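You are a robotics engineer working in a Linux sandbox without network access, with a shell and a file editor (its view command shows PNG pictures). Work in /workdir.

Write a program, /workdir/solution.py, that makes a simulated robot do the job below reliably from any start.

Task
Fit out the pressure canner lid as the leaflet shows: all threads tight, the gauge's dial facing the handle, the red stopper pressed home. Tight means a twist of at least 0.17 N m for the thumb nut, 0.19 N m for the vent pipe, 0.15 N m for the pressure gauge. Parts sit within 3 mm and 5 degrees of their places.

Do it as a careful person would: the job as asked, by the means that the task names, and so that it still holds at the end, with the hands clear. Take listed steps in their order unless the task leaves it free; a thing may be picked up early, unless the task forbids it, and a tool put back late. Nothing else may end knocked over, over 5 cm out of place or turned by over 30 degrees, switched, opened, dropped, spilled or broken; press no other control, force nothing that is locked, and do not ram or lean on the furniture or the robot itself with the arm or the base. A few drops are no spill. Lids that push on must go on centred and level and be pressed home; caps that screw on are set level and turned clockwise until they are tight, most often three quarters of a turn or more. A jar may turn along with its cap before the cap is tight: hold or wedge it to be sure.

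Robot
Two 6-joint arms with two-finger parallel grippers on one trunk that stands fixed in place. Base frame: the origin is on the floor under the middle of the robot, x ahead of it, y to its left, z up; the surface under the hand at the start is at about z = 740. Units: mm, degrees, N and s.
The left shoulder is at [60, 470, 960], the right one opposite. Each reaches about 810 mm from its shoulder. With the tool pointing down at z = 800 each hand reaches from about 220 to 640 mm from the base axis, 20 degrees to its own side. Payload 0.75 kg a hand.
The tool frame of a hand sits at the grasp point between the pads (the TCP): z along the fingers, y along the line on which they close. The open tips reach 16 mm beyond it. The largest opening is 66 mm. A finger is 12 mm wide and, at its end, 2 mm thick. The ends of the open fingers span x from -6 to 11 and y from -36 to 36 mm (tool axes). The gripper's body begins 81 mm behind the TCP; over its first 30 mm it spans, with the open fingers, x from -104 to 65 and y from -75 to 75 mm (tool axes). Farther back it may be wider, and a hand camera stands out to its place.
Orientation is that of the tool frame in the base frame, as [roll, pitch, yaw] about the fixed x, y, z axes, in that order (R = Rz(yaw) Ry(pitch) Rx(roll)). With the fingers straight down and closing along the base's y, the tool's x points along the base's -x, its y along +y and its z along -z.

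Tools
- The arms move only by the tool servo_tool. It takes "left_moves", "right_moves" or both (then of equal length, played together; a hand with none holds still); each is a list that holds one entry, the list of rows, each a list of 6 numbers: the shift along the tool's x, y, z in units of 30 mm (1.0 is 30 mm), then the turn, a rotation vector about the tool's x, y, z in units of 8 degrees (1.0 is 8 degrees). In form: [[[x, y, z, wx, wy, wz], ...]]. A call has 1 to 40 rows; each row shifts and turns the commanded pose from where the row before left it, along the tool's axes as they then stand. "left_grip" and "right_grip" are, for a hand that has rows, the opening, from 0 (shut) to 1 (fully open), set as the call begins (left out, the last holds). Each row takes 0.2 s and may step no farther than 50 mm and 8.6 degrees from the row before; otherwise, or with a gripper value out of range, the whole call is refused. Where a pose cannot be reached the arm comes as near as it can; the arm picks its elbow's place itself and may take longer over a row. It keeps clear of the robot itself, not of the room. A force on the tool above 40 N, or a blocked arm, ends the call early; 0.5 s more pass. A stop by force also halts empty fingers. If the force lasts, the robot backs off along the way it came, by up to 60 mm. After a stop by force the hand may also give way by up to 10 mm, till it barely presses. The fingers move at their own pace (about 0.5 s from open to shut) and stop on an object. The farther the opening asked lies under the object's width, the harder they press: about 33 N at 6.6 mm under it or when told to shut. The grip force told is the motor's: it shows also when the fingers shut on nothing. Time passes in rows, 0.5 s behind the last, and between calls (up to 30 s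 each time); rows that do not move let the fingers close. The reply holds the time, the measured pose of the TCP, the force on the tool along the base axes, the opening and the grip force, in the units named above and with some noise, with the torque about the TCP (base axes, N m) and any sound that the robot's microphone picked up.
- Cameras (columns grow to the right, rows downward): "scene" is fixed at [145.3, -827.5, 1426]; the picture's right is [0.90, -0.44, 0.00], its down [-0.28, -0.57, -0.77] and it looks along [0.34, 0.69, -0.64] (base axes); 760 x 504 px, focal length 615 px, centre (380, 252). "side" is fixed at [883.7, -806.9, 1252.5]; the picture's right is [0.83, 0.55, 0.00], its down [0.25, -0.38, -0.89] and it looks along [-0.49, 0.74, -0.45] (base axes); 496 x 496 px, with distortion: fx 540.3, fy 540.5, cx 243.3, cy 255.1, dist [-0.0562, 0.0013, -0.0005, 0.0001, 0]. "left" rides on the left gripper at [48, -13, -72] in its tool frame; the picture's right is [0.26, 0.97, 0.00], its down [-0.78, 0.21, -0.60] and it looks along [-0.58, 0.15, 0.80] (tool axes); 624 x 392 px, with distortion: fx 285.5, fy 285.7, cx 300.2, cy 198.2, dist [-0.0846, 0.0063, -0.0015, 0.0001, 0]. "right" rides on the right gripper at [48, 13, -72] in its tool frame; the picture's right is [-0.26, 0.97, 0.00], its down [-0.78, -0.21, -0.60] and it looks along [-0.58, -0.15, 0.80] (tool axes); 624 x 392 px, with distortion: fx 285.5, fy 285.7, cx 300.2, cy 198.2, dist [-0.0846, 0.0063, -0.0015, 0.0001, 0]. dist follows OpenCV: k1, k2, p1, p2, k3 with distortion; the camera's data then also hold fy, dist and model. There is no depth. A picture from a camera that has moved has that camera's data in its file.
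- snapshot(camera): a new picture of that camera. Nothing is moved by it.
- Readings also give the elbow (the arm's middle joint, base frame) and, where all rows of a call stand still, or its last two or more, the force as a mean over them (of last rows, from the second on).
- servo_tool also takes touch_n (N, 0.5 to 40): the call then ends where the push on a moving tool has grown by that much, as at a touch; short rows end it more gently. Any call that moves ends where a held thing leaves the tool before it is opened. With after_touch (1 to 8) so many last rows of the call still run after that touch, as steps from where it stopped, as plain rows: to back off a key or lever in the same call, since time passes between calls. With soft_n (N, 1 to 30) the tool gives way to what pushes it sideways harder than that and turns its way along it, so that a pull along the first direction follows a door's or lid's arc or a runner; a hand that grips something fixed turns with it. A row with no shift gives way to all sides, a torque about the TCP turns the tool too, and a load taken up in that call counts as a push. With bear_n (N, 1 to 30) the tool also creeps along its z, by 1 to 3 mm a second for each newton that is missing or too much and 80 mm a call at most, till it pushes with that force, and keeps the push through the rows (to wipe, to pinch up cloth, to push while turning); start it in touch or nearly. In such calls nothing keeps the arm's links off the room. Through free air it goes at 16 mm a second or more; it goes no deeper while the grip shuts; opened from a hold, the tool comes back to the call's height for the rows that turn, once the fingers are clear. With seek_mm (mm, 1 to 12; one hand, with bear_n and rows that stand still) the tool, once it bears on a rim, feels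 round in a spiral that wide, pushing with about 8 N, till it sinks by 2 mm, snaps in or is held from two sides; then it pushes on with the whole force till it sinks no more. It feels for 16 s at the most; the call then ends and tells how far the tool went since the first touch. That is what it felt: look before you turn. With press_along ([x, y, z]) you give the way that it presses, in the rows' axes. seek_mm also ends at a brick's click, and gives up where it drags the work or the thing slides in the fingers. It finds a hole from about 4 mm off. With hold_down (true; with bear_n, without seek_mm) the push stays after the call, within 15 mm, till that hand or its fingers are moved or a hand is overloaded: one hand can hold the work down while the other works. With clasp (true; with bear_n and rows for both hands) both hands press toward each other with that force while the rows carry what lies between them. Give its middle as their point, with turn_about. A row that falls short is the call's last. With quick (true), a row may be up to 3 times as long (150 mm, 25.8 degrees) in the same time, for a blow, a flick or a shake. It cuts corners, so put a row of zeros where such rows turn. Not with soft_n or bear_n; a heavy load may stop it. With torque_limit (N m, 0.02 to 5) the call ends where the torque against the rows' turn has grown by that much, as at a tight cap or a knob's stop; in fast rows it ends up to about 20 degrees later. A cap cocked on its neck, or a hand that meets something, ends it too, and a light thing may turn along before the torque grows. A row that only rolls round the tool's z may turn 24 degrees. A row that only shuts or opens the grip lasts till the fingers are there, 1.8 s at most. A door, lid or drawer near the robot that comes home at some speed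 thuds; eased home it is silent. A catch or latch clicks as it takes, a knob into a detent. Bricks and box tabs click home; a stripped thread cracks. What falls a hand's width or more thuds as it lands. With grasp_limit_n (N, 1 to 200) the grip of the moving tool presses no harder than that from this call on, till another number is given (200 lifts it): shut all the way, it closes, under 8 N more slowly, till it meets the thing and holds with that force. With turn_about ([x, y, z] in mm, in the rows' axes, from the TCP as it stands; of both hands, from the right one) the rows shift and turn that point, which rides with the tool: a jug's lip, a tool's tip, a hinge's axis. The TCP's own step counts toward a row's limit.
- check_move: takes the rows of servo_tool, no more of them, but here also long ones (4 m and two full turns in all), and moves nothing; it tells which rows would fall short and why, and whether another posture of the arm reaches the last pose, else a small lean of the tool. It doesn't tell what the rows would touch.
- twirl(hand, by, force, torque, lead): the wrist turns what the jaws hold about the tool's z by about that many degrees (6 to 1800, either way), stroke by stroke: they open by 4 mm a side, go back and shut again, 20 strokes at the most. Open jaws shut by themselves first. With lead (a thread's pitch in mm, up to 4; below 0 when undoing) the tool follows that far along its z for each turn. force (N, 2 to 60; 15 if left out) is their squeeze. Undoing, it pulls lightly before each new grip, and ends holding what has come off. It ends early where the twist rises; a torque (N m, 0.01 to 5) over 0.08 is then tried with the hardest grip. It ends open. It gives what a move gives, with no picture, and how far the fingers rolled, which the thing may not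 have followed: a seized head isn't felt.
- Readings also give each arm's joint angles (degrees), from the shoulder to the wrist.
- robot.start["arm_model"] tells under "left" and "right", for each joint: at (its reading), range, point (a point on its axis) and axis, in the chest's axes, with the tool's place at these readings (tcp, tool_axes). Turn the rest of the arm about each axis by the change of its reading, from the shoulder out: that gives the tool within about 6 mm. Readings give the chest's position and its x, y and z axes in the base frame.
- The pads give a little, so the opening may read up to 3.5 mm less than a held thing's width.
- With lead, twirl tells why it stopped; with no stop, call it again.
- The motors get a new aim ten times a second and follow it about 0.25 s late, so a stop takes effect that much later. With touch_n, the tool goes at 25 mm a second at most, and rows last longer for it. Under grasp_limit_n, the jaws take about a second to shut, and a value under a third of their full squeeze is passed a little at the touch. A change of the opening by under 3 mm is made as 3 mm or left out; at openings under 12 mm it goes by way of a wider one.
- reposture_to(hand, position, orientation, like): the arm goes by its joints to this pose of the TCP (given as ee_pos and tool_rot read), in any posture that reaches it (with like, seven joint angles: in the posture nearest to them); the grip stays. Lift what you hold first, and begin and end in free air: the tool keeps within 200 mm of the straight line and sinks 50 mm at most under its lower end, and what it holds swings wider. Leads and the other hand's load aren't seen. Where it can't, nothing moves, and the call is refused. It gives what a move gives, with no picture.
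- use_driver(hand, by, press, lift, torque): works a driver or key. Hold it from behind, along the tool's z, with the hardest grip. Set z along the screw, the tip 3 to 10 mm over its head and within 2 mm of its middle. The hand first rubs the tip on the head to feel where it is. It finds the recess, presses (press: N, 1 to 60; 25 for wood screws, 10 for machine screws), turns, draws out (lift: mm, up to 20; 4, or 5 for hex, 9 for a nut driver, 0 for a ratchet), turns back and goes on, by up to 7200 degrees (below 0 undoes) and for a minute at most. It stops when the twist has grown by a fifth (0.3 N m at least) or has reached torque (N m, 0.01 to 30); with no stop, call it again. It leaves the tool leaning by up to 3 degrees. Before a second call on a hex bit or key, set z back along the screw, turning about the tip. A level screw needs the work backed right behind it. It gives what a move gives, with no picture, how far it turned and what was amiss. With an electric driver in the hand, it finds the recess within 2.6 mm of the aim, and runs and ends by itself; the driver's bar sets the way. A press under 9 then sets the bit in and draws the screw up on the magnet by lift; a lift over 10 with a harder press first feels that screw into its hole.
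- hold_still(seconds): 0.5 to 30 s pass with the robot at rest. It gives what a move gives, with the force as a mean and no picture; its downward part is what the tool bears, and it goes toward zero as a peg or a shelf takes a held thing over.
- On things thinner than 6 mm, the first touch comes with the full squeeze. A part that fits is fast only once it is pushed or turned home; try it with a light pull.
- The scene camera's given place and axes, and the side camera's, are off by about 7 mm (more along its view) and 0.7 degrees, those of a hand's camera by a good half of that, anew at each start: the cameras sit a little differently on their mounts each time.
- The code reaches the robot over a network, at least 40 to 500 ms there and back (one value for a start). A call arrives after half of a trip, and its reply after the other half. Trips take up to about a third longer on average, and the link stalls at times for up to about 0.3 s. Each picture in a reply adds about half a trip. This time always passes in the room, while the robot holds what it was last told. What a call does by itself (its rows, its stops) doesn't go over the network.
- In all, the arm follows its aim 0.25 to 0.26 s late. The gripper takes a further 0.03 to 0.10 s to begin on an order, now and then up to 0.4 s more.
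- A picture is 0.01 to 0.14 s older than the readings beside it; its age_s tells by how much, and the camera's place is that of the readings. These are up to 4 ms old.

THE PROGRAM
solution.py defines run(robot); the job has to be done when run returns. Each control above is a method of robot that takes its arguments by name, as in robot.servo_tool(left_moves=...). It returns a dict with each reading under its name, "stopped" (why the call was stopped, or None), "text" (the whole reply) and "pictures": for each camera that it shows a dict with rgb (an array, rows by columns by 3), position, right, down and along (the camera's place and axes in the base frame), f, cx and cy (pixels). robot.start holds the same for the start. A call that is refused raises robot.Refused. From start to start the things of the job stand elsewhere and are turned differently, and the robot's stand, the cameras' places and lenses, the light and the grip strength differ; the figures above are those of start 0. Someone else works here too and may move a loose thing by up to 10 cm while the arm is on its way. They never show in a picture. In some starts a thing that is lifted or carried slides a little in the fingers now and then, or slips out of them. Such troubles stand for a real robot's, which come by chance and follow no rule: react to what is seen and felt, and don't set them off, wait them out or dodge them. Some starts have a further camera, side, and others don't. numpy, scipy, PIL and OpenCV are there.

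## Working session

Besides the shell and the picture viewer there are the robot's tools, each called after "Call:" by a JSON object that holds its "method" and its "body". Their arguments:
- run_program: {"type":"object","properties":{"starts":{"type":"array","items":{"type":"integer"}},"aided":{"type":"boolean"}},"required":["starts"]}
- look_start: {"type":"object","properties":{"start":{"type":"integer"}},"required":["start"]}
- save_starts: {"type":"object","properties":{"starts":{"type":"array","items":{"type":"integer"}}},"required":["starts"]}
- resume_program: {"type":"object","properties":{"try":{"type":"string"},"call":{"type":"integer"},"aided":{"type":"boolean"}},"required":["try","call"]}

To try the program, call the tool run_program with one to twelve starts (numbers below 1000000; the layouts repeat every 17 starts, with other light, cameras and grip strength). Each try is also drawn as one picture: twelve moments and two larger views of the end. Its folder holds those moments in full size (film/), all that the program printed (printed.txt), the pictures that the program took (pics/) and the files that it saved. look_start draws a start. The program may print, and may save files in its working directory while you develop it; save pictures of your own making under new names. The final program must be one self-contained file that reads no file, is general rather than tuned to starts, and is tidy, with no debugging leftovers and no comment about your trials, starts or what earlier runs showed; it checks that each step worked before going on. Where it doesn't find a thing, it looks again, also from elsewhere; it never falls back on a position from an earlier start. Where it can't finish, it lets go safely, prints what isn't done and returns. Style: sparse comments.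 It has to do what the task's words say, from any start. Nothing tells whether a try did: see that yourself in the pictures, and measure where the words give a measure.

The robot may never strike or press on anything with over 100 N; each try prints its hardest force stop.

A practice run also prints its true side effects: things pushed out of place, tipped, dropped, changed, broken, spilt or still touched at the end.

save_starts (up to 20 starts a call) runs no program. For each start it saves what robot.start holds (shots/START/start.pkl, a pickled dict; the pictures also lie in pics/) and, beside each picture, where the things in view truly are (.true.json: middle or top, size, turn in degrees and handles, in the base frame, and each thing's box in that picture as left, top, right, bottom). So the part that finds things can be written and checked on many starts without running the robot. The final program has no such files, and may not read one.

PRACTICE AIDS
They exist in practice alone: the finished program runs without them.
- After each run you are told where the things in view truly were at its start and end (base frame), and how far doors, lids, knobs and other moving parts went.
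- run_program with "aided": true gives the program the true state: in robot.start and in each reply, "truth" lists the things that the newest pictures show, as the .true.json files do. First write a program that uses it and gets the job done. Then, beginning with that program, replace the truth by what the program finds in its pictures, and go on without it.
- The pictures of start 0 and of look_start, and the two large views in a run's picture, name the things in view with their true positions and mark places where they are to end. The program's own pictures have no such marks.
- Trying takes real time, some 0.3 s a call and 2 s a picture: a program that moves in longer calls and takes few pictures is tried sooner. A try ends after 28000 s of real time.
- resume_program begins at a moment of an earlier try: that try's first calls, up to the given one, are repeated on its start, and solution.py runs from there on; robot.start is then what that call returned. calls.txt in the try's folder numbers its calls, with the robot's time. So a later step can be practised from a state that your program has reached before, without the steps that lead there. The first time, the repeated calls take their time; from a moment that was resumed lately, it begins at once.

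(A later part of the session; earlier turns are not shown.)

```bash
cd /workdir && wc -l src/*.py && cat src/a_base.py src/b_calib.py
```

```text
   185 src/a_base.py
   198 src/b_calib.py
   173 src/c_arm.py
   172 src/d_shapes.py
    79 src/e_parts.py
   255 src/f_finder.py
   122 src/g_scene.py
   169 src/h_plan.py
   185 src/i_bench.py
   170 src/j_handling.py
   196 src/k_fitting.py
   111 src/l_staging.py
    93 src/m_job.py
  2108 total
"""Fits out a pressure canner lid with two arms. Lengths in mm, angles in degrees."""
import copy
import functools
import itertools

import cv2
import numpy as np
from scipy import ndimage, sparse
from scipy.spatial import ConvexHull
from scipy.spatial.transform import Rotation

HANDS = ('left', 'right')
EX, EY, EZ = np.eye(3)
TABLE_Z, BOARD_Z = 740.0, 750.0


class Trouble(Exception):
    """A step did not work."""


# ---------------------------------------------------------------- geometry

def unit(v):
    v = np.asarray(v, float)
    return v / np.maximum(np.linalg.norm(v, axis=-1, keepdims=True), 1e-12)


def norm(v):
    return float(np.linalg.norm(v))


def cross(a, b):
    return np.array([a[1] * b[2] - a[2] * b[1], a[2] * b[0] - a[0] * b[2], a[0] * b[1] - a[1] * b[0]])


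def skew(v):
    s = np.zeros(v.shape[:-1] + (3, 3))
    s[..., 2, 1], s[..., 0, 2], s[..., 1, 0] = v[..., 0], v[..., 1], v[..., 2]
    return s - np.swapaxes(s, -1, -2)


def rot(vector):
    vector = np.radians(np.asarray(vector, float))
    if vector.ndim == 1:
        return cv2.Rodrigues(vector)[0]
    return Rotation.from_rotvec(vector.reshape(-1, 3)).as_matrix().reshape(*vector.shape, 3)


def rotvec(matrix):
    return Rotation.from_matrix(matrix).as_rotvec(degrees=True)


def wrap(angle, period=360.0):
    return (angle + period / 2) % period - period / 2


def heading(v):
    return float(np.degrees(np.arctan2(v[1], v[0])))


def bearing(angle):
    return np.array([np.cos(np.radians(angle)), np.sin(np.radians(angle)), 0.0])


def angle_between(a, b):
    return float(np.degrees(np.arccos(np.clip(unit(a) @ unit(b), -1, 1))))


def pose(position=(0, 0, 0), rotation=np.eye(3)):
    t = np.zeros(np.broadcast_shapes(np.shape(position)[:-1], np.shape(rotation)[:-2]) + (4, 4))
    t[..., :3, :3], t[..., :3, 3], t[..., 3, 3] = rotation, position, 1
    return t


def spun(angle):
    return pose(rotation=rot(np.multiply.outer(angle, EZ)))


def inverse(t):
    return np.linalg.inv(t)


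def apply(t, points):
    """Points carried by one pose, or by each of many."""
    shift = t[:3, 3] if t.ndim == 2 else t[..., None, :3, 3]
    return np.asarray(points, float) @ np.swapaxes(t[..., :3, :3], -1, -2) + shift


def shifted(t, by):
    return pose(by) @ t


def turned(t, vector, about):
    return pose(about, rot(vector)) @ pose(-np.asarray(about, float)) @ t


def blend(a, b, share):
    turn = rotvec(b[:3, :3] @ a[:3, :3].T)
    return pose(a[:3, 3] + share * (b[:3, 3] - a[:3, 3]), rot(share * turn) @ a[:3, :3])


def upright(t):
    return pose(t[:3, 3]) @ spun(heading(t[:3, 0]))


def tilt(t):
    return angle_between(t[:3, 2], EZ)


def turn_between(a, b):
    return norm(rotvec(a[:3, :3] @ b[:3, :3].T))


def frame_along(z, x=EX):
    """A rotation with this z axis and its x axis as near to x as can be."""
    z = unit(z)
    y = cross(z, x)
    y = unit(y if norm(y) > 1e-6 else cross(z, EY))
    return np.column_stack([cross(y, z), y, z])


def pointing_down(facing, lean=0.0):
    """Tool axes: the camera looks toward `facing`, and the fingers lean that way by `lean`."""
    return rot(facing * EZ) @ rot(-lean * EY) @ np.diag([-1.0, 1.0, -1.0])


# ---------------------------------------------------------------- kinematics

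UPPER_ARM = np.array([59.55, 0.0, 300.0])
FOREARM, HAND_LENGTH = 300.0, 199.7
JOINT_LOW = np.array([-165.0, -95.0, 22.0, -148.0, 14.0, -168.0])
JOINT_HIGH = np.array([165.0, 68.0, 152.0, 148.0, 122.0, 168.0])
PLANK_EDGE = np.array([198.0, 851.0])
KNUCKLES = np.array([(x, side * y, z) for side in (1, -1) for x, y, z in
                     [(-93, 10, -113), (-3, 64, -85), (44, 0, -83), (7, 17, -6), (-3, 41, -48), (5, 29, -159)]])


def off_plank(tools):
    """How much room a hand has to spare from the plank that the arms stand on."""
    return np.linalg.norm((apply(tools, KNUCKLES)[..., ::2] - PLANK_EDGE).clip(0), axis=-1).min(-1) - 12


class Chain:
    """The six joints of one arm."""

    def __init__(self, hand):
        self.side = 1.0 if hand == 'left' else -1.0
        self.shoulder = np.array([60.0, 470.0 * self.side, 960.0])
        roll = -self.side * EZ
        self.axes = np.array([roll, EY, EY, roll, EY, roll])
        self.links = np.array([0 * EZ, UPPER_ARM, 0 * EZ, FOREARM * EZ, 0 * EZ, HAND_LENGTH * EZ])

    def frames(self, q):
        """The tool's pose, and a point and the axis of each joint."""
        r, p, points, axes = np.eye(3), self.shoulder, [], []
        for angle, axis, link in zip(q, self.axes, self.links):
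            points.append(p)
            axes.append(r @ axis)
            r = r @ rot(angle * axis)
            p = p + r @ link
        return pose(p, r), np.array(points), np.array(axes)

    def forward(self, q):
        return self.frames(q)[0]

    def solve(self, tool):
        """Joint angles for one pose or many, elbow up; beyond its length, those of the stretched arm."""
        x, y, z = np.moveaxis(tool[..., :3, 3] - HAND_LENGTH * tool[..., :3, 2] - self.shoulder, -1, 0)
        upper, offset = norm(UPPER_ARM), np.arctan2(UPPER_ARM[0], UPPER_ARM[2])
        cosine = np.clip((x * x + y * y + z * z - upper ** 2 - FOREARM ** 2) / (2 * upper * FOREARM), -1, 1)
        bend = np.arccos(cosine)
        lift = np.arctan2(np.hypot(x, y), z) - np.arctan2(FOREARM * np.sin(bend), upper + FOREARM * cosine)
        waist, shoulder, elbow = np.degrees([np.arctan2(y, x), lift - offset, bend + offset])
        r = rot(np.multiply.outer(-shoulder - elbow, EY)) @ rot(np.multiply.outer(-waist, EZ)) @ tool[..., :3, :3]
        forearm, pitch, roll = np.degrees([np.arctan2(r[..., 1, 2], r[..., 0, 2]), np.arccos(r[..., 2, 2].clip(-1, 1)),
                                           np.arctan2(r[..., 2, 1], -r[..., 2, 0])])
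        return np.stack([-self.side * waist, shoulder, elbow, -self.side * forearm, pitch, -self.side * roll], -1)

    def gravity(self, q):
        """The joints' torques (N m) under the arm's own weight, roughly."""
        tool, points, axes = self.frames(q)
        masses = [(0.8, (points[1] + points[2]) / 2, 1), (0.8, (points[2] + points[4]) / 2, 2),
                  (0.9, points[4] + 75 * tool[:3, 2], 5)]
        return np.array([sum(cross(c - points[j], -9.8e-3 * m * EZ) @ axes[j] for m, c, last in masses if j <= last)
                         for j in range(6)])


# ---------------------------------------------------------------- cameras and calibration

CAMERA_MOUNT = {'left': pose([48.35, -12.85, -72.3], rot([-31.17, -23.98, 72.40])),
                'right': pose([48.35, 12.85, -72.3], rot([-25.68, -33.38, 100.87]))}


class ArmModel:
    """Where an arm's tool and camera truly are, given its motor readings."""

    # joint offsets, joint sag per N m, shift and turn of the camera on its mount, shift of the shoulder
    SPREAD = np.array([1.5, 1, 1, 3, 3, 3, 1e-3, 0.02, 0.03, 0.1, 0.2, 1e-3, 5, 5, 5, 0.45, 0.45, 0.45, 2, 2, 2])

    def __init__(self, hand):
        self.hand, self.chain, self.values = hand, Chain(hand), np.zeros(len(self.SPREAD))
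        self.camera_offset, self.grey = np.zeros(3), np.zeros(3)

    def true_angles(self, q):
        return q + self.values[:6] + self.values[6:12] * self.chain.gravity(q)

    def tool(self, q):
        return shifted(self.chain.forward(self.true_angles(q)), self.values[18:])

    def mount(self):
        nominal = CAMERA_MOUNT[self.hand]
        return pose(nominal[:3, 3] + self.values[12:15], rot(self.values[15:18]) @ nominal[:3, :3])

    def motor_angles(self, tool):
        """The readings at which the tool is truly at this pose."""
        q = self.chain.solve(shifted(tool, -self.values[18:]))
        return q - self.values[:6] - self.values[6:12] * self.chain.gravity(q)

    def strain(self, tools):
        """For each pose: 0 well within the arm's range, more near its ends, infinite beyond."""
        q = self.chain.solve(shifted(tools, -self.values[18:])) - self.values[:6]
        room = np.minimum(q - JOINT_LOW, JOINT_HIGH - q) / [20, 8, 35, 30, 15, 25]
        room = np.concatenate([room, off_plank(tools)[..., None] / 20], -1)
        return np.where(room.min(-1) < 0, np.inf, ((1 - room).clip(0) ** 2).sum(-1))

    def camera_slopes(self, q):
        """The camera's pose, and how it turns (rad) and shifts with each of the values."""
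        tool, points, axes = self.chain.frames(self.true_angles(q))
        camera = tool @ self.mount()
        joints = np.radians(np.vstack([axes.T, np.cross(axes, camera[:3, 3] - points).T]))
        none = np.zeros((3, 3))
        mount = np.block([[none, np.radians(tool[:3, :3]), none], [tool[:3, :3], none, np.eye(3)]])
        return shifted(camera, self.values[18:]), np.hstack([joints, joints * self.chain.gravity(q), mount])


class View:
    """One picture of a hand's camera, with the readings that belong to it."""

    def __init__(self, picture, model, opening):
        self.rgb, self.model, self.opening = np.asarray(picture['rgb']), model, opening
        axes = Rotation.from_matrix(np.column_stack([picture[k] for k in ('right', 'down', 'along')])).as_matrix()
        self.given = pose(picture['position'], axes) @ inverse(CAMERA_MOUNT[model.hand])
        self.matrix = np.array([[picture['f'], 0, picture['cx']], [0, picture.get('fy', picture['f']), picture['cy']],
                                [0, 0, 1.0]])
        self.dist = np.array(picture.get('dist', np.zeros(5)), float)
        self.shape = self.rgb.shape[:2]
        smooth = cv2.GaussianBlur(16 * np.sqrt(self.rgb.astype(np.float32)), (0, 0), 0.6)
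        self.slope_x, self.slope_y = (cv2.Scharr(smooth, -1, dx, 1 - dx) / 32 for dx in (1, 0))
        self.faint, self.layers = 4.0, None
        self.clear = np.full(self.shape, 255, np.uint8)
        self.update()

    def update(self):
        self.q = self.model.chain.solve(shifted(self.given, -self.model.camera_offset))
        self.tool = self.model.tool(self.q)
        self.camera = self.tool @ self.model.mount()
        self.eye = self.camera[:3, 3]

    def project(self, points):
        """Pixels of points; those behind the camera or far beside it land outside the picture."""
        local = (np.asarray(points, float) - self.eye) @ self.camera[:3, :3]
        depth = np.maximum(local[..., 2], 1e-3)
        x, y = local[..., 0] / depth, local[..., 1] / depth
        r2 = np.minimum(x * x + y * y, 4.0)
        k1, k2, p1, p2, k3 = self.dist
        gain = 1 + r2 * (k1 + r2 * (k2 + r2 * k3))
        xc, yc = np.clip(x, -2, 2), np.clip(y, -2, 2)
        u = x * gain + 2 * p1 * xc * yc + p2 * (r2 + 2 * xc * xc)
        v = y * gain + 2 * p2 * xc * yc + p1 * (r2 + 2 * yc * yc)
        return np.clip(np.stack([u, v], -1) * np.diag(self.matrix)[:2] + self.matrix[:2, 2], -5e3, 5e3)

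    def shows(self, pixels):
        column, row = np.rint(pixels[..., 0]).astype(int), np.rint(pixels[..., 1]).astype(int)
        inside = (column > 1) & (column < self.shape[1] - 2) & (row > 1) & (row < self.shape[0] - 2)
        return inside & (self.clear[row * inside, column * inside] > 0)

    def undistort(self, pixels):
        pixels = np.asarray(pixels, float).reshape(-1, 1, 2)
        return cv2.undistortPointsIter(pixels, self.matrix, self.dist, None, None, (3, 20, 1e-6))[:, 0]

    def rays(self, pixels):
        flat = self.undistort(pixels)
        return unit(np.column_stack([flat, np.ones(len(flat))]) @ self.camera[:3, :3].T)

    def on_level(self, pixels, z):
        rays = self.rays(pixels)
        return self.eye + rays * ((z - self.eye[2]) / np.minimum(rays[:, 2], -1e-3))[:, None]


def feature_tracks(views, masks):
    """Points seen in three views or more: rough places, and rows of (view, point, x, y)."""
    sift = cv2.SIFT_create(1200, contrastThreshold=0.015, enable_precise_upscale=True)
    found = []
    for view, mask in zip(views, masks):
        keys, marks = sift.detectAndCompute(cv2.cvtColor(view.rgb, cv2.COLOR_RGB2GRAY), mask.astype(np.uint8))
        if len(keys) < 10:
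            found.append(None)
            continue
        pixels, spot = np.unique(np.array([k.pt for k in keys]), axis=0, return_inverse=True)
        marks = np.sqrt(marks / marks.sum(1, keepdims=True))
        found.append((view.undistort(pixels), view.rays(pixels), spot.ravel(), marks))
    parent = {}

    def root(a):
        while parent.setdefault(a, a) != a:
            a = parent[a]
        return a

    for i, j in itertools.combinations([k for k, f in enumerate(found) if f], 2):
        (flat_i, rays_i, spot_i, marks_i), (flat_j, rays_j, spot_j, marks_j) = found[i], found[j]
        plane = unit(np.cross(views[i].eye - views[j].eye, rays_i[spot_i]))
        alike = (marks_i @ marks_j.T) * (np.abs(plane @ rays_j[spot_j].T) < 0.2)
        rows, best = np.arange(len(alike)), alike.argmax(1)
        first, mutual = alike[rows, best], alike.argmax(0)[best] == rows
        alike[rows, best] = 0
        good = mutual & (1 - first < 0.6 * (1 - alike.max(1)))
        a, b = spot_i[good], spot_j[best[good]]
        if len(a) < 14:
            continue
        _, keep = cv2.findEssentialMat(flat_i[a], flat_j[b], np.eye(3), cv2.RANSAC, 0.99, 0.003, 300)
        if keep is not None and keep.sum() >= max(12, 0.3 * len(a)):
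            for m, n in zip(a[keep[:, 0] > 0], b[keep[:, 0] > 0]):
                parent[root((i, m))] = root((j, n))
    tracks = {}
    for node in list(parent):
        tracks.setdefault(root(node), []).append(node)
    points, seen = [], []
    for track in tracks.values():
        if len(track) < 3 or len({i for i, _ in track}) < len(track):
            continue
        rays, eyes = np.array([found[i][1][m] for i, m in track]), np.array([views[i].eye for i, _ in track])
        across = np.eye(3) - rays[:, :, None] * rays[:, None]
        if np.linalg.eigvalsh(across.mean(0))[0] < 0.004:
            continue
        point = np.linalg.solve(across.sum(0), np.einsum('nij,nj->i', across, eyes))
        if ((point - eyes) * rays).sum(1).min() > 80:
            seen += [(i, len(points), *found[i][0][m]) for i, m in track]
            points.append(point)
    return np.array(points), np.array(seen)


def adjust(views, points, seen, rounds=22):
    """Fits both arm models and the points to the sightings. Returns each sighting's miss (px)."""
    models = list(dict.fromkeys(v.model for v in views))
    size, count = len(ArmModel.SPREAD), len(views)
    which, point = seen[:, 0].astype(int), seen[:, 1].astype(int)
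    play = np.zeros((count, 6))
    stiffness = 1 / np.r_[np.tile(ArmModel.SPREAD, len(models)), np.tile([4e-4] * 3 + [0.15] * 3, count)] ** 2
    focal, rows = views[0].matrix[0, 0], np.repeat(np.arange(2 * len(seen)), 9)
    columns = np.repeat(np.hstack([6 * which[:, None] + np.arange(6), 6 * count + 3 * point[:, None] + np.arange(3)]), 2, 0)
    for step in range(rounds):
        slopes = np.hstack([np.zeros((6 * count, size * len(models))), np.eye(6 * count)])
        cameras = np.zeros((count, 4, 4))
        for i, view in enumerate(views):
            k = size * models.index(view.model)
            camera, slopes[6 * i:6 * i + 6, k:k + size] = view.model.camera_slopes(view.q)
            cameras[i] = pose(camera[:3, 3] + play[i, 3:], rot(np.degrees(play[i, :3])) @ camera[:3, :3])
        offset, back = points[point] - cameras[which, :3, 3], cameras[which, :3, :3].transpose(0, 2, 1)
        local = np.einsum('nij,nj->ni', back, offset)
        depth = np.maximum(local[:, 2:], 20)
        miss = focal * (local[:, :2] / depth - seen[:, 2:])
        length = np.linalg.norm(miss, axis=1)
        weight = 1 / (0.4 * np.sqrt(1 + (length / max(0.5, 12 * 0.75 ** step)) ** 2))
        lens = np.concatenate([np.eye(2) / depth[:, :, None], -(local[:, :2] / depth ** 2)[:, :, None]], 2)
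        by_point = focal * weight[:, None, None] * lens @ back
        blocks = np.concatenate([by_point @ skew(offset), -by_point, by_point], 2)
        jacobian = sparse.csr_matrix((blocks.ravel(), (rows, columns.ravel())))
        by_camera, by_points = jacobian[:, :6 * count], jacobian[:, 6 * count:]
        own = np.tile(1e-5 * np.eye(3), (len(points), 1, 1))
        np.add.at(own, point, by_point.transpose(0, 2, 1) @ by_point)
        own = sparse.bsr_matrix((np.linalg.inv(own), np.arange(len(points)), np.arange(len(points) + 1)))
        shared, residual = by_camera.T @ by_points, (miss * weight[:, None]).ravel()
        pull = by_points.T @ residual
        normal = slopes.T @ (by_camera.T @ by_camera - shared @ own @ shared.T).toarray() @ slopes + np.diag(stiffness)
        drift = np.r_[np.ravel([m.values for m in models]), play.ravel()]
        change = -np.linalg.solve(normal, slopes.T @ (by_camera.T @ residual - shared @ (own @ pull)) + stiffness * drift)
        points = points - (own @ (pull + shared.T @ (slopes @ change))).reshape(-1, 3)
        for k, model in enumerate(models):
            model.values = model.values + change[size * k:size * (k + 1)]
        play += change[size * len(models):].reshape(-1, 6)
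    for view in views:
        view.update()
    return length
```

```bash
cd /workdir && cat src/c_arm.py
```

```text
# ---------------------------------------------------------------- moving an arm

FULL_OPENING = 66.0
STIFFNESS = np.array([0.75, 4.6, 4.0, 0.18, 0.65, 0.18])
SMALLEST_STEP = np.array([0.03, 0.06, 0.12, 0.08, 0.1, 0.2])


class Stopped(Trouble):
    """The robot ended a move early."""


class Friction:
    """How far each joint's aim must lead it: the middle and half-width of its dead band, learnt on the way."""

    def __init__(self, chain):
        self.chain = chain
        self.band = np.array([[0, 0.12], [0.55, 0.4], [0.1, 0.42], [0, 0.15], [-0.1, 0.25], [0, 0.22]])
        self.doubt = np.tile(np.diag([0.5, 0.3]), (6, 1, 1))

    def lead(self, q, way):
        lead = self.band[:, 0] + way * self.band[:, 1]
        lead[1] += (0.06 * way[1] - 0.13) * self.chain.gravity(q)[1]
        return lead

    def travelled(self, distance):
        self.doubt[:, 0, 0] = np.minimum(self.doubt[:, 0, 0] + 0.02 + (distance / 300) ** 2, 1.0)
        self.doubt[:, 1, 1] = np.minimum(self.doubt[:, 1, 1] + 0.004 + (distance / 1200) ** 2, 0.3)

    def learn(self, q, way, lag):
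        surprise = np.clip(lag - self.lead(q, way), -0.7, 0.7)
        for j in np.flatnonzero(way):
            seen = np.array([1.0, way[j]])
            gain = self.doubt[j] @ seen / (seen @ self.doubt[j] @ seen + 1)
            self.band[j] += gain * surprise[j]
            self.doubt[j] -= np.outer(gain, seen @ self.doubt[j])
        self.band[:, 1] = np.maximum(self.band[:, 1], 0.04)


class Arm:
    """Moves one arm to true poses."""

    def __init__(self, robot, hand):
        self.robot, self.hand, self.model = robot, hand, ArmModel(hand)
        self.chain, self.side = self.model.chain, self.model.chain.side
        self.friction = Friction(self.chain)
        self.read(robot.start)
        self.aim, self.aim_known, self.parked = self.q.copy(), False, False

    def read(self, reply):
        axes = Rotation.from_euler('xyz', reply[self.hand + '_tool_rot'], degrees=True).as_matrix()
        self.q = self.chain.solve(pose(reply[self.hand + '_ee_pos'], axes))
        self.opening, self.reply = float(reply[self.hand + '_grip_width']), reply
        self.force, self.torque = (np.array(reply[self.hand + name]) for name in ('_ft_force', '_ft_torque'))

    @property
    def tool(self):
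        return self.model.tool(self.q)

    def look(self):
        reply = self.robot.snapshot(camera=self.hand)
        view = View(reply['pictures'][self.hand], self.model, self.opening)
        self.q = view.q
        return view

    def send(self, aims, opening=None, **options):
        """Plays the joints' aims as rows."""
        rows, last = [], self.chain.forward(self.aim)
        for aim in aims:
            goal = self.chain.forward(aim)
            step = inverse(last) @ goal
            shift, turn = norm(step[:3, 3]), rotvec(step[:3, :3])
            parts = int(max(shift / 49, norm(turn) / (23.5 if shift + norm(turn[:2]) < 1e-6 else 8.5))) + 1
            for target in [blend(last, goal, (k + 1) / parts) for k in range(parts)]:
                step, last = inverse(last) @ target, target
                rows.append(np.r_[step[:3, 3] / 30, rotvec(step[:3, :3]) / 8].round(9).tolist())
        if opening is not None:
            options[self.hand + '_grip'] = float(np.clip(opening / FULL_OPENING, 0, 1))
        for k in range(0, len(rows), 40):
            self.read(self.robot.servo_tool(**{self.hand + '_moves': [rows[k:k + 40]]}, **options))
            if self.reply['stopped'] or 'out of reach' in self.reply['text']:
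                self.aim, self.aim_known = self.q.copy(), False
                raise Stopped(self.reply['stopped'] or 'a pose is out of reach')
        self.aim = np.array(aims[-1])

    def anchor(self):
        """In free air: sets the commanded pose, which drifts in long turns and is uncertain after a stop."""
        aim = self.aim if self.aim_known else self.resting()
        goal = self.chain.forward(aim)
        try:
            self.read(self.robot.reposture_to(
                hand=self.hand, position=goal[:3, 3].tolist(), like=np.insert(aim, 2, 0).tolist(),
                orientation=Rotation.from_matrix(goal[:3, :3]).as_euler('xyz', degrees=True).tolist()))
        except self.robot.Refused as refusal:
            note('REFUSED', refusal)
            return
        self.aim, self.aim_known = aim, not self.reply['stopped']
        if self.reply['stopped']:
            raise Stopped(self.reply['stopped'])

    def resting(self):
        return self.q + self.friction.lead(self.q, np.zeros(6))

    def bend(self, q, force, twist=0.0):
        """How far the aims must lead the soft joints for a force at the tool and a twist about the vertical."""
        tool, points, axes = self.chain.frames(q)
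        return ((np.cross(tool[:3, 3] - points, force) / 1000 + twist * EZ) * axes).sum(1) / STIFFNESS

    def follow(self, path, opening=None, free=True, rest=0, extra=0.0, anchor=False, **options):
        """Runs through joint angles, one a row. Joints that need not move are left slack."""
        aims, start = [], self.tool
        last, way, run = self.q, np.zeros(6), np.zeros(6)
        for q in np.array(path):
            step = q - last
            moving = np.abs(step) > SMALLEST_STEP * np.where(np.sign(step) == way, 0, 1)
            run = np.where(moving, np.where(np.sign(step) == way, run, 0) + np.abs(step), run)
            way, last = np.where(moving, np.sign(step), way), np.where(moving, q, last)
            aims.append(last + self.friction.lead(last, way) + extra)
        self.send(aims + aims[-1:] * rest, opening, **options)
        if anchor:
            self.anchor()
        self.friction.travelled(norm(self.tool[:3, 3] - start[:3, 3]))
        if free and self.aim_known:
            self.friction.learn(last, way * (run > 0.4) * (np.abs(step) < 2.5 + 3 * rest), self.aim - self.q)

    def line(self, goal, pace=25.0, start=None):
        """Joint angles along a straight way of the tool."""
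        start = self.tool if start is None else start
        step = inverse(start) @ goal
        parts = int(max(norm(step[:3, 3]) / pace, norm(rotvec(step[:3, :3])) / min(pace / 2, 7.5))) + 1
        path = np.array([self.model.motor_angles(blend(start, goal, (k + 1) / parts)) for k in range(parts)])
        if path[:, 2].min() < JOINT_LOW[2] - 8 or np.abs(np.diff(path, axis=0)).max(initial=0) > 60:
            raise Trouble('a pose is beyond the reach of the %s arm' % self.hand)
        return path

    def sweep(self, goal, pace=45.0, start=None):
        """Joint angles along a straight way of the joints."""
        start = self.q if start is None else start
        tools = [self.chain.forward(start + (goal - start) * share) for share in np.linspace(0, 1, 7)]
        steps = [inverse(a) @ b for a, b in zip(tools, tools[1:])]
        parts = int(6 * max(max(norm(s[:3, 3]) / pace, norm(rotvec(s[:3, :3])) / 7.8) for s in steps)) + 1
        return [start + (goal - start) * (k + 1) / parts for k in range(parts)]

    def lifted(self, q, height):
        """Joint angles with the arm raised from the shoulder, so that the tool is at least this high."""
        while self.chain.forward(q)[2, 3] < height and q[1] > JOINT_LOW[1] + 10:
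            q = q - 1.5 * np.eye(6)[1]
        return q

    def move(self, goal, pace=25.0, opening=None, free=True, rest=0):
        self.follow(self.line(goal, pace), opening, free, rest)

    def settle(self, goal, point=(0, 0, 0), within=0.8, height=2.0, tries=4):
        """Corrects until a point of the tool is where the goal has it."""
        for _ in range(tries):
            miss = apply(goal, point) - apply(self.tool, point)
            if norm(miss[:2]) < within and abs(miss[2]) < height and turn_between(goal, self.tool) < 1.5:
                return True
            self.move(goal, rest=1)
        return False

    def grip(self, opening, force=200.0):
        self.send([self.aim], opening, grasp_limit_n=force)
        return self.opening

    def relax(self):
        self.send([self.resting()])

    def roll(self, angle, pace=23.0):
        """Turns the wrist clockwise, as seen from behind the hand."""
        parts = int(abs(angle) / pace) + 1
        self.send([self.aim - self.side * angle * (k + 1) / parts * np.eye(6)[5] for k in range(parts)])
```

```bash
cd /workdir && cat src/d_shapes.py src/e_parts.py
```

```text
# ---------------------------------------------------------------- shapes, and fitting them to pictures

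REACHES = (8, 6, 4, 3, 2, 2, 1.5)


class Solid:
    """A convex piece: its planes, and points along its edges with the two faces that meet there."""

    def __init__(self, corners, tone=None, spacing=2.0):
        hull = ConvexHull(corners)
        self.corners, self.tone = hull.points[hull.vertices], tone
        self.planes = np.unique(hull.equations.round(5), axis=0)
        normals, edges = hull.equations[:, :3], []
        for face, k in itertools.product(range(len(normals)), range(3)):
            other = hull.neighbors[face, k]
            if other > face and normals[face] @ normals[other] < 0.99999:
                a, b = hull.points[np.delete(hull.simplices[face], k)]
                count = max(1, round(norm(b - a) / spacing))
                edges += [(a + (b - a) * (n + 0.5) / count, b - a, normals[face], normals[other]) for n in range(count)]
        self.points, tangents, self.first, self.second = np.array(edges).transpose(1, 0, 2)
        self.tangents, self.sharp = unit(tangents), (self.first * self.second).sum(1) < 0.8

    def moved(self, place):
        other = copy.copy(self)
        other.corners, other.points = apply(place, self.corners), apply(place, self.points)
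        other.tangents, other.first, other.second = (v @ place[:3, :3].T for v in (self.tangents, self.first, self.second))
        other.planes = self.planes @ inverse(place)
        return other

    def top(self, x, y):
        """The height of its upper side over a grid; 0 beside it."""
        high, low = np.full(x.shape, np.inf), np.zeros(x.shape)
        for a, b, c, d in self.planes:
            level = -(a * x + b * y + d) / (c if abs(c) > 1e-4 else 1e-4)
            high, low = (high, np.maximum(low, level)) if c < -1e-4 else (np.minimum(high, level), low)
        return np.where(high > low, high, 0)

    def hides(self, eye, points):
        start = self.planes[:, :3] @ eye + self.planes[:, 3] + 0.02
        end = points @ self.planes[:, :3].T + self.planes[:, 3] + 0.02
        crossing = start / np.where(start == end, 1e-9, start - end)
        enter = np.where(start >= end, crossing, 0).max(1)
        return enter < np.where(start < end, crossing, 1).min(1).clip(max=1) - 0.002


def lathed(profile, tone=None, place=np.eye(4), sides=32, spacing=2.0):
    """A solid turned about z from pairs of radius and height."""
    ring = np.array([bearing(360 * k / sides) for k in range(sides)]) * (1 + (np.pi / sides) ** 2 / 2)
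    return Solid(apply(place, np.vstack([radius * ring + z * EZ for radius, z in profile])), tone, spacing)


def rod(radius, low, high, tone=None, at=(0, 0), **options):
    return lathed([(radius, low), (radius, high)], tone, pose([*at, 0]), **options)


def block(x, y, z, tone=None, spacing=2.0):
    return Solid(np.array(list(itertools.product(x, y, z)), float), tone, spacing)


def moved(shape, place):
    return [solid.moved(place) for solid in shape]


def edge_points(shape):
    return np.vstack([solid.points for solid in shape])


def gap(shape, points):
    """How far, at least, the nearest point of each set lies outside a shape; below 0, inside."""
    return np.min([(points @ s.planes[:, :3].T + s.planes[:, 3]).max(-1).min(-1) for s in shape], 0)


def outline(shape, eye):
    """The edges of a shape that show from the eye: points, tangents, outward normals on a contour, and whose they are."""
    found = []
    for k, solid in enumerate(shape):
        toward = eye - solid.points
        first, second = (toward * solid.first).sum(1), (toward * solid.second).sum(1)
        contour = (first > 0) != (second > 0)
        shown = contour | (solid.sharp & (first > 0))
        outward = unit(solid.first + solid.second) * contour[:, None]
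        found.append(np.column_stack([solid.points, solid.tangents, outward, np.full(len(shown), k)])[shown])
    found = np.vstack(found)
    for k, solid in enumerate(shape):
        found = found[~solid.hides(eye, found[:, :3]) | (found[:, 9] == k)]
    return found[:, :3], found[:, 3:6], found[:, 6:9], found[:, 9].astype(int)


def sample(image, pixels):
    pixels = np.asarray(pixels, np.float32)
    if pixels.ndim == 2:
        return sample(image, pixels[:, None])[:, 0]
    return cv2.remap(image, pixels, None, cv2.INTER_LINEAR)


def edge_strength(view, pixels, normals, steps):
    at = pixels[:, None] + steps[:, None] * normals[:, None]
    gx, gy = sample(view.slope_x, at), sample(view.slope_y, at)
    nx, ny = normals[:, :1, None], normals[:, 1:, None]
    return np.sqrt(np.maximum(((gx * nx + gy * ny) ** 2 - (gx * ny - gy * nx) ** 2).sum(2), 0))


def edge_misses(shape, place, view, reach):
    """For each edge point in view: where it is, how its pixel moves across the edge, how far the nearest
    edge in the picture lies, and how clear that is."""
    points, tangents, outward, owner = outline(shape, apply(inverse(place), view.eye))
    points, tangents = apply(place, points), tangents @ place[:3, :3].T
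    pixels = view.project(points)
    keep = view.shows(pixels)
    if keep.sum() < 4:
        return np.zeros((0, 3)), np.zeros((0, 3)), np.zeros(0), np.zeros(0), np.zeros(0, int)
    points, tangents, pixels, owner = points[keep], tangents[keep], pixels[keep], owner[keep]
    slopes = (view.project(points[:, None] + 0.1 * np.eye(3)) - pixels[:, None]) / 0.1
    along = np.einsum('ni,nij->nj', tangents, slopes)
    normals = unit(along[:, ::-1] * [1, -1])
    steps = np.arange(-np.ceil(reach) - 1, np.ceil(reach) + 1.1, 1.0)
    strength = edge_strength(view, pixels, normals, steps)
    before, middle, after = strength[:, :-2], strength[:, 1:-1], strength[:, 2:]
    offsets = steps[1:-1] + 0.5 * (before - after) / np.minimum(before - 2 * middle + after, -1e-3)
    clear = middle ** 2 / (middle ** 2 + view.faint ** 2) * ((middle >= before) & (middle > after))
    best = (clear * np.exp(-(offsets / reach) ** 2)).argmax(1)
    rows = np.arange(len(best))
    return (points, np.einsum('nij,nj->ni', slopes, normals), np.clip(offsets[rows, best], -20, 20),
            clear[rows, best], owner)


def fit(shape, place, views, spread=(20, 20, 20, 20, 20, 20), reaches=REACHES, axes=np.eye(3)):
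    """Moves a shape onto the edges in the views; spread is how far it may shift and turn on the given axes.
    Returns the pose, the share of its edges that were found, and the covariance."""
    start, frame = place, np.kron(np.eye(2), axes)
    prior = frame @ np.diag(1 / np.square(spread)) @ frame.T
    for reach in reaches:
        found = [edge_misses(shape, place, view, reach) for view in views]
        points, slopes, misses, clear, _ = (np.concatenate(part) for part in zip(*found))
        if len(points) < 8:
            return start, 0.0, np.linalg.inv(prior)
        jacobian = np.hstack([slopes, np.radians(np.cross(points - place[:3, 3], slopes))])
        drift = np.r_[place[:3, 3] - start[:3, 3], rotvec(place[:3, :3] @ start[:3, :3].T)]
        step = np.zeros(6)
        for scale in (reach, reach / 2, reach / 3):
            weights = 0.5 * clear / (1 + ((misses - jacobian @ step) / scale) ** 2) ** 2
            normal = jacobian.T @ (weights[:, None] * jacobian) + prior
            step = np.linalg.solve(normal, jacobian.T @ (weights * misses) - prior @ drift)
        place = pose(place[:3, 3] + step[:3], rot(step[3:]) @ place[:3, :3])
    return place, float((clear * np.exp(-(misses - jacobian @ step) ** 2 / 2)).mean()), np.linalg.inv(normal)


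def fingers(opening, travel=0.0):
    """Both fingers at an opening, with the room that they need to open farther."""
    inner, outer = (lambda z: 0.096 * (15.7 - z)), (lambda z: travel / 2 + 3.3 + 0.306 * (15.7 - max(z, -60)))
    bulge = [(22.4 + 7.4 * np.cos(a), -52.2 + 7.4 * np.sin(a)) for a in np.radians(np.arange(-90, 61, 30))]
    outlines = [[(-3, 15.7), (7.7, 15.7), (25.9, -60), (-25.5, -60)], bulge + [(-15, -60), (19, -39)],
                [(-25.5, -60), (20, -60), (20, -81), (-31, -81)]]
    return [Solid([(x, side * (opening / 2 + y), z) for x, z in corners for y in (inner(z), outer(z))], 'dark', spacing)
            for side in (1, -1) for corners, spacing in zip(outlines, (3.0, 12.0, 15.0))]


def paint(view, shape, place, grow=0):
    """The pixels that a shape covers."""
    mask = np.zeros(view.shape, np.uint8)
    for solid in shape:
        points = apply(place, np.vstack([solid.corners, solid.points]))
        points = points[(points - view.eye) @ view.camera[:3, 2] > 8]
        if len(points) > 2:
            cv2.fillConvexPoly(mask, cv2.convexHull(np.rint(8 * view.project(points)).astype(np.int32)), 255, shift=3)
    return cv2.dilate(mask, cv2.getStructuringElement(cv2.MORPH_ELLIPSE, (2 * grow + 1,) * 2)) if grow else mask


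def mask_fingers(view, grow=4):
    view.clear = 255 - paint(view, fingers(view.opening), view.tool, grow)


# ---------------------------------------------------------------- the lid and its parts

# Each part's frame has its origin at the middle of its foot and z up, as it stands when fitted.
# The lid's x axis points to the gauge's port, and the gauge's points away from its dial.
LID_RADIUS, LID_TOP, BOSS_TOP = 134.8, 36.3, 43.0
STUDS = [np.array([0.0, 58.0, 80.0]), np.array([0.0, -58.0, 80.0])]
GAUGE_PORT, VENT_PORT = np.array([76.0, 0.0, 55.5]), np.array([-72.0, 30.0, 55.5])
SAFETY_PORT = np.array([-66.0, -50.0, 46.0])
DIAL = (0, 0, 46.1)


def mouth(radius, z, at=(0, 0)):
    return rod(radius, z - 0.06, z + 0.06, None, at, sides=20)


def port(at):
    return [lathed([(14.7, LID_TOP), (13.3, BOSS_TOP)], 'steel', pose([*at[:2], 0])),
            lathed([(4.7, BOSS_TOP), (4.7, at[2] - 1), (4.0, at[2])], 'brass', pose([*at[:2], 0]), 20, 1.0)]


LID_BODY = [lathed([(LID_RADIUS, 0), (LID_RADIUS, 17.2), (107.2, LID_TOP)], 'steel', sides=120, spacing=50)]
LID_FITTINGS = [rod(12.9, LID_TOP, SAFETY_PORT[2], 'steel', SAFETY_PORT[:2]), mouth(5.8, SAFETY_PORT[2], SAFETY_PORT[:2]),
                *port(GAUGE_PORT), *port(VENT_PORT), *(rod(2.8, LID_TOP, s[2], 'steel', s[:2], sides=16) for s in STUDS)]
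LID = LID_BODY + LID_FITTINGS

BOARD = [block((-150, 150), (-110, 110), (-10, 0), 'board', 8.0)]
WASHER_STANDS = np.array([[-30.0, 30.0, 7.0], [-30.0, -30.0, 7.0]])
WASHER_RACK = [block((x - 17, x + 17), (y - 5, y + 5), (0, z)) for x, y, z in WASHER_STANDS] + [rod(10, 0, 9, at=(-100, 40))]
PEG = [rod(4.5, 0, 9, at=(95, -30))]


class Kind:
    """A kind of part.
    mark: a tone, and the height and size of a patch that has it.
    rests, leans: its tilts on level ground, and when it lies across a step.
    holds: where the fingers may close: middle, direction, width.
    symmetry: a turn about its axis that leaves it the same."""

    def __init__(self, name, count, shape, mark, rests, leans, holds, symmetry=15):
        self.name, self.count, self.shape, self.holds = name, count, shape, holds
        self.rests, self.leans = rests, leans
        self.tone, self.mark, self.patch = mark[0], np.array([0, 0, mark[1]], float), mark[2]
        self.sure = {'blue': 1.2, 'red': 1.1}.get(self.tone, 0.9)
        self.points, self.round = edge_points(shape), symmetry < 90
        self.height = self.points[:, 2].max()
        self.middle = self.height / 2 * EZ
        self.spins = spun(np.arange(0.0, 360, symmetry))
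        self.flip = pose(self.height * EZ, rot(180 * EY))

    def attitudes(self, tilts, spins=(0,), coarse=1):
        arm = np.linalg.norm(self.points - self.mark, axis=1).max()
        headings = np.linspace(0, 360, int(max(arm / coarse, 10)), endpoint=False)
        return [rot(h * EZ) @ rot(t * EY) @ rot(s * EZ) for t in tilts for s in (spins if t % 180 else [0])
                for h in (headings if t % 180 or not self.round else [0])]


HANDLE = Kind('handle', 1, [block((-10.5, 10.5), (-49, 49), (23, 32), 'dark', 4.0),
                            *(rod(11.8, 0, 34, 'dark', s[:2]) for s in STUDS), *(mouth(3.3, 34, s[:2]) for s in STUDS)],
              ('dark', 26, 10), (0, 90, 180), (), [((0, y, 27.5), EX, 21) for y in (0, 30, -30)], 180)
NUT = Kind('thumb nut', 2, [lathed([(11.2, 0), (12.2, 1.8), (12.2, 13.8), (11.2, 16)], 'brass'), mouth(3.6, 0)],
           ('brass', 8, 7), (0, 90), (30,), [((0, 0, 8), EY, 24.4)])
WASHER = Kind('washer', 2, [rod(12.5, 0, 4, 'blue'), mouth(5.3, 0), mouth(5.3, 4)],
              ('blue', 3, 9), (0,), (25,), [((0, 0, 3), EY, 25)])
PIPE = Kind('vent pipe', 1, [rod(12.3, 0, 14.4, 'steel'), rod(4, 14.4, 43.5, 'steel', sides=20), mouth(6.0, 0)],
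            ('steel', 10, 8), (0, 105), (88, 122), [((0, 0, 7.5), EY, 24.6)])
GAUGE = Kind('gauge', 1, [lathed([(26, -11.3), (28, -9.3), (28, 9.3), (26, 11.3)], 'steel', pose(DIAL, rot(90 * EY)), 48, 4.0),
                          lathed([(11.35, 0), (11.35, 14.4), (5.6, 20.5)], 'brass'), mouth(6.0, 0)],
             ('brass', 9, 7), (0, 90), (),
             [(DIAL, EY, 56), ((0, 0, 7), EY, 22.7), ((0, 0, 7), EX, 22.7), ((0, 0, 50), EX, 22.5)], 360)
STOPPER = Kind('stopper', 1, [lathed([(10.3, 8), (10.3, 16.2), (5, 18)], 'red'), rod(5.3, 0, 8, 'red', sides=20)],
               ('red', 12, 7), (0, 90, 180), (30, 62), [((0, 0, 13.5), EY, 20.6)])
REGULATOR = Kind('regulator', 1, [rod(18.9, 0, 5, 'steel'), rod(9.4, 5, 28, 'steel'),
                                  lathed([(9, 28), (9, 42.5), (7, 46)], 'dark')],
                 ('dark', 37, 5), (0, 104), (15,), [((0, 0, 22), EY, 18.8)])
RING = Kind('weight ring', 2, [rod(21, 0, 10, 'brass', sides=48), mouth(10.6, 0), mouth(10.6, 10)],
            ('brass', 7, 14), (0,), (22,), [((0, 0, 6), EY, 42)])
KINDS = [HANDLE, GAUGE, RING, REGULATOR, NUT, WASHER, STOPPER, PIPE]
```

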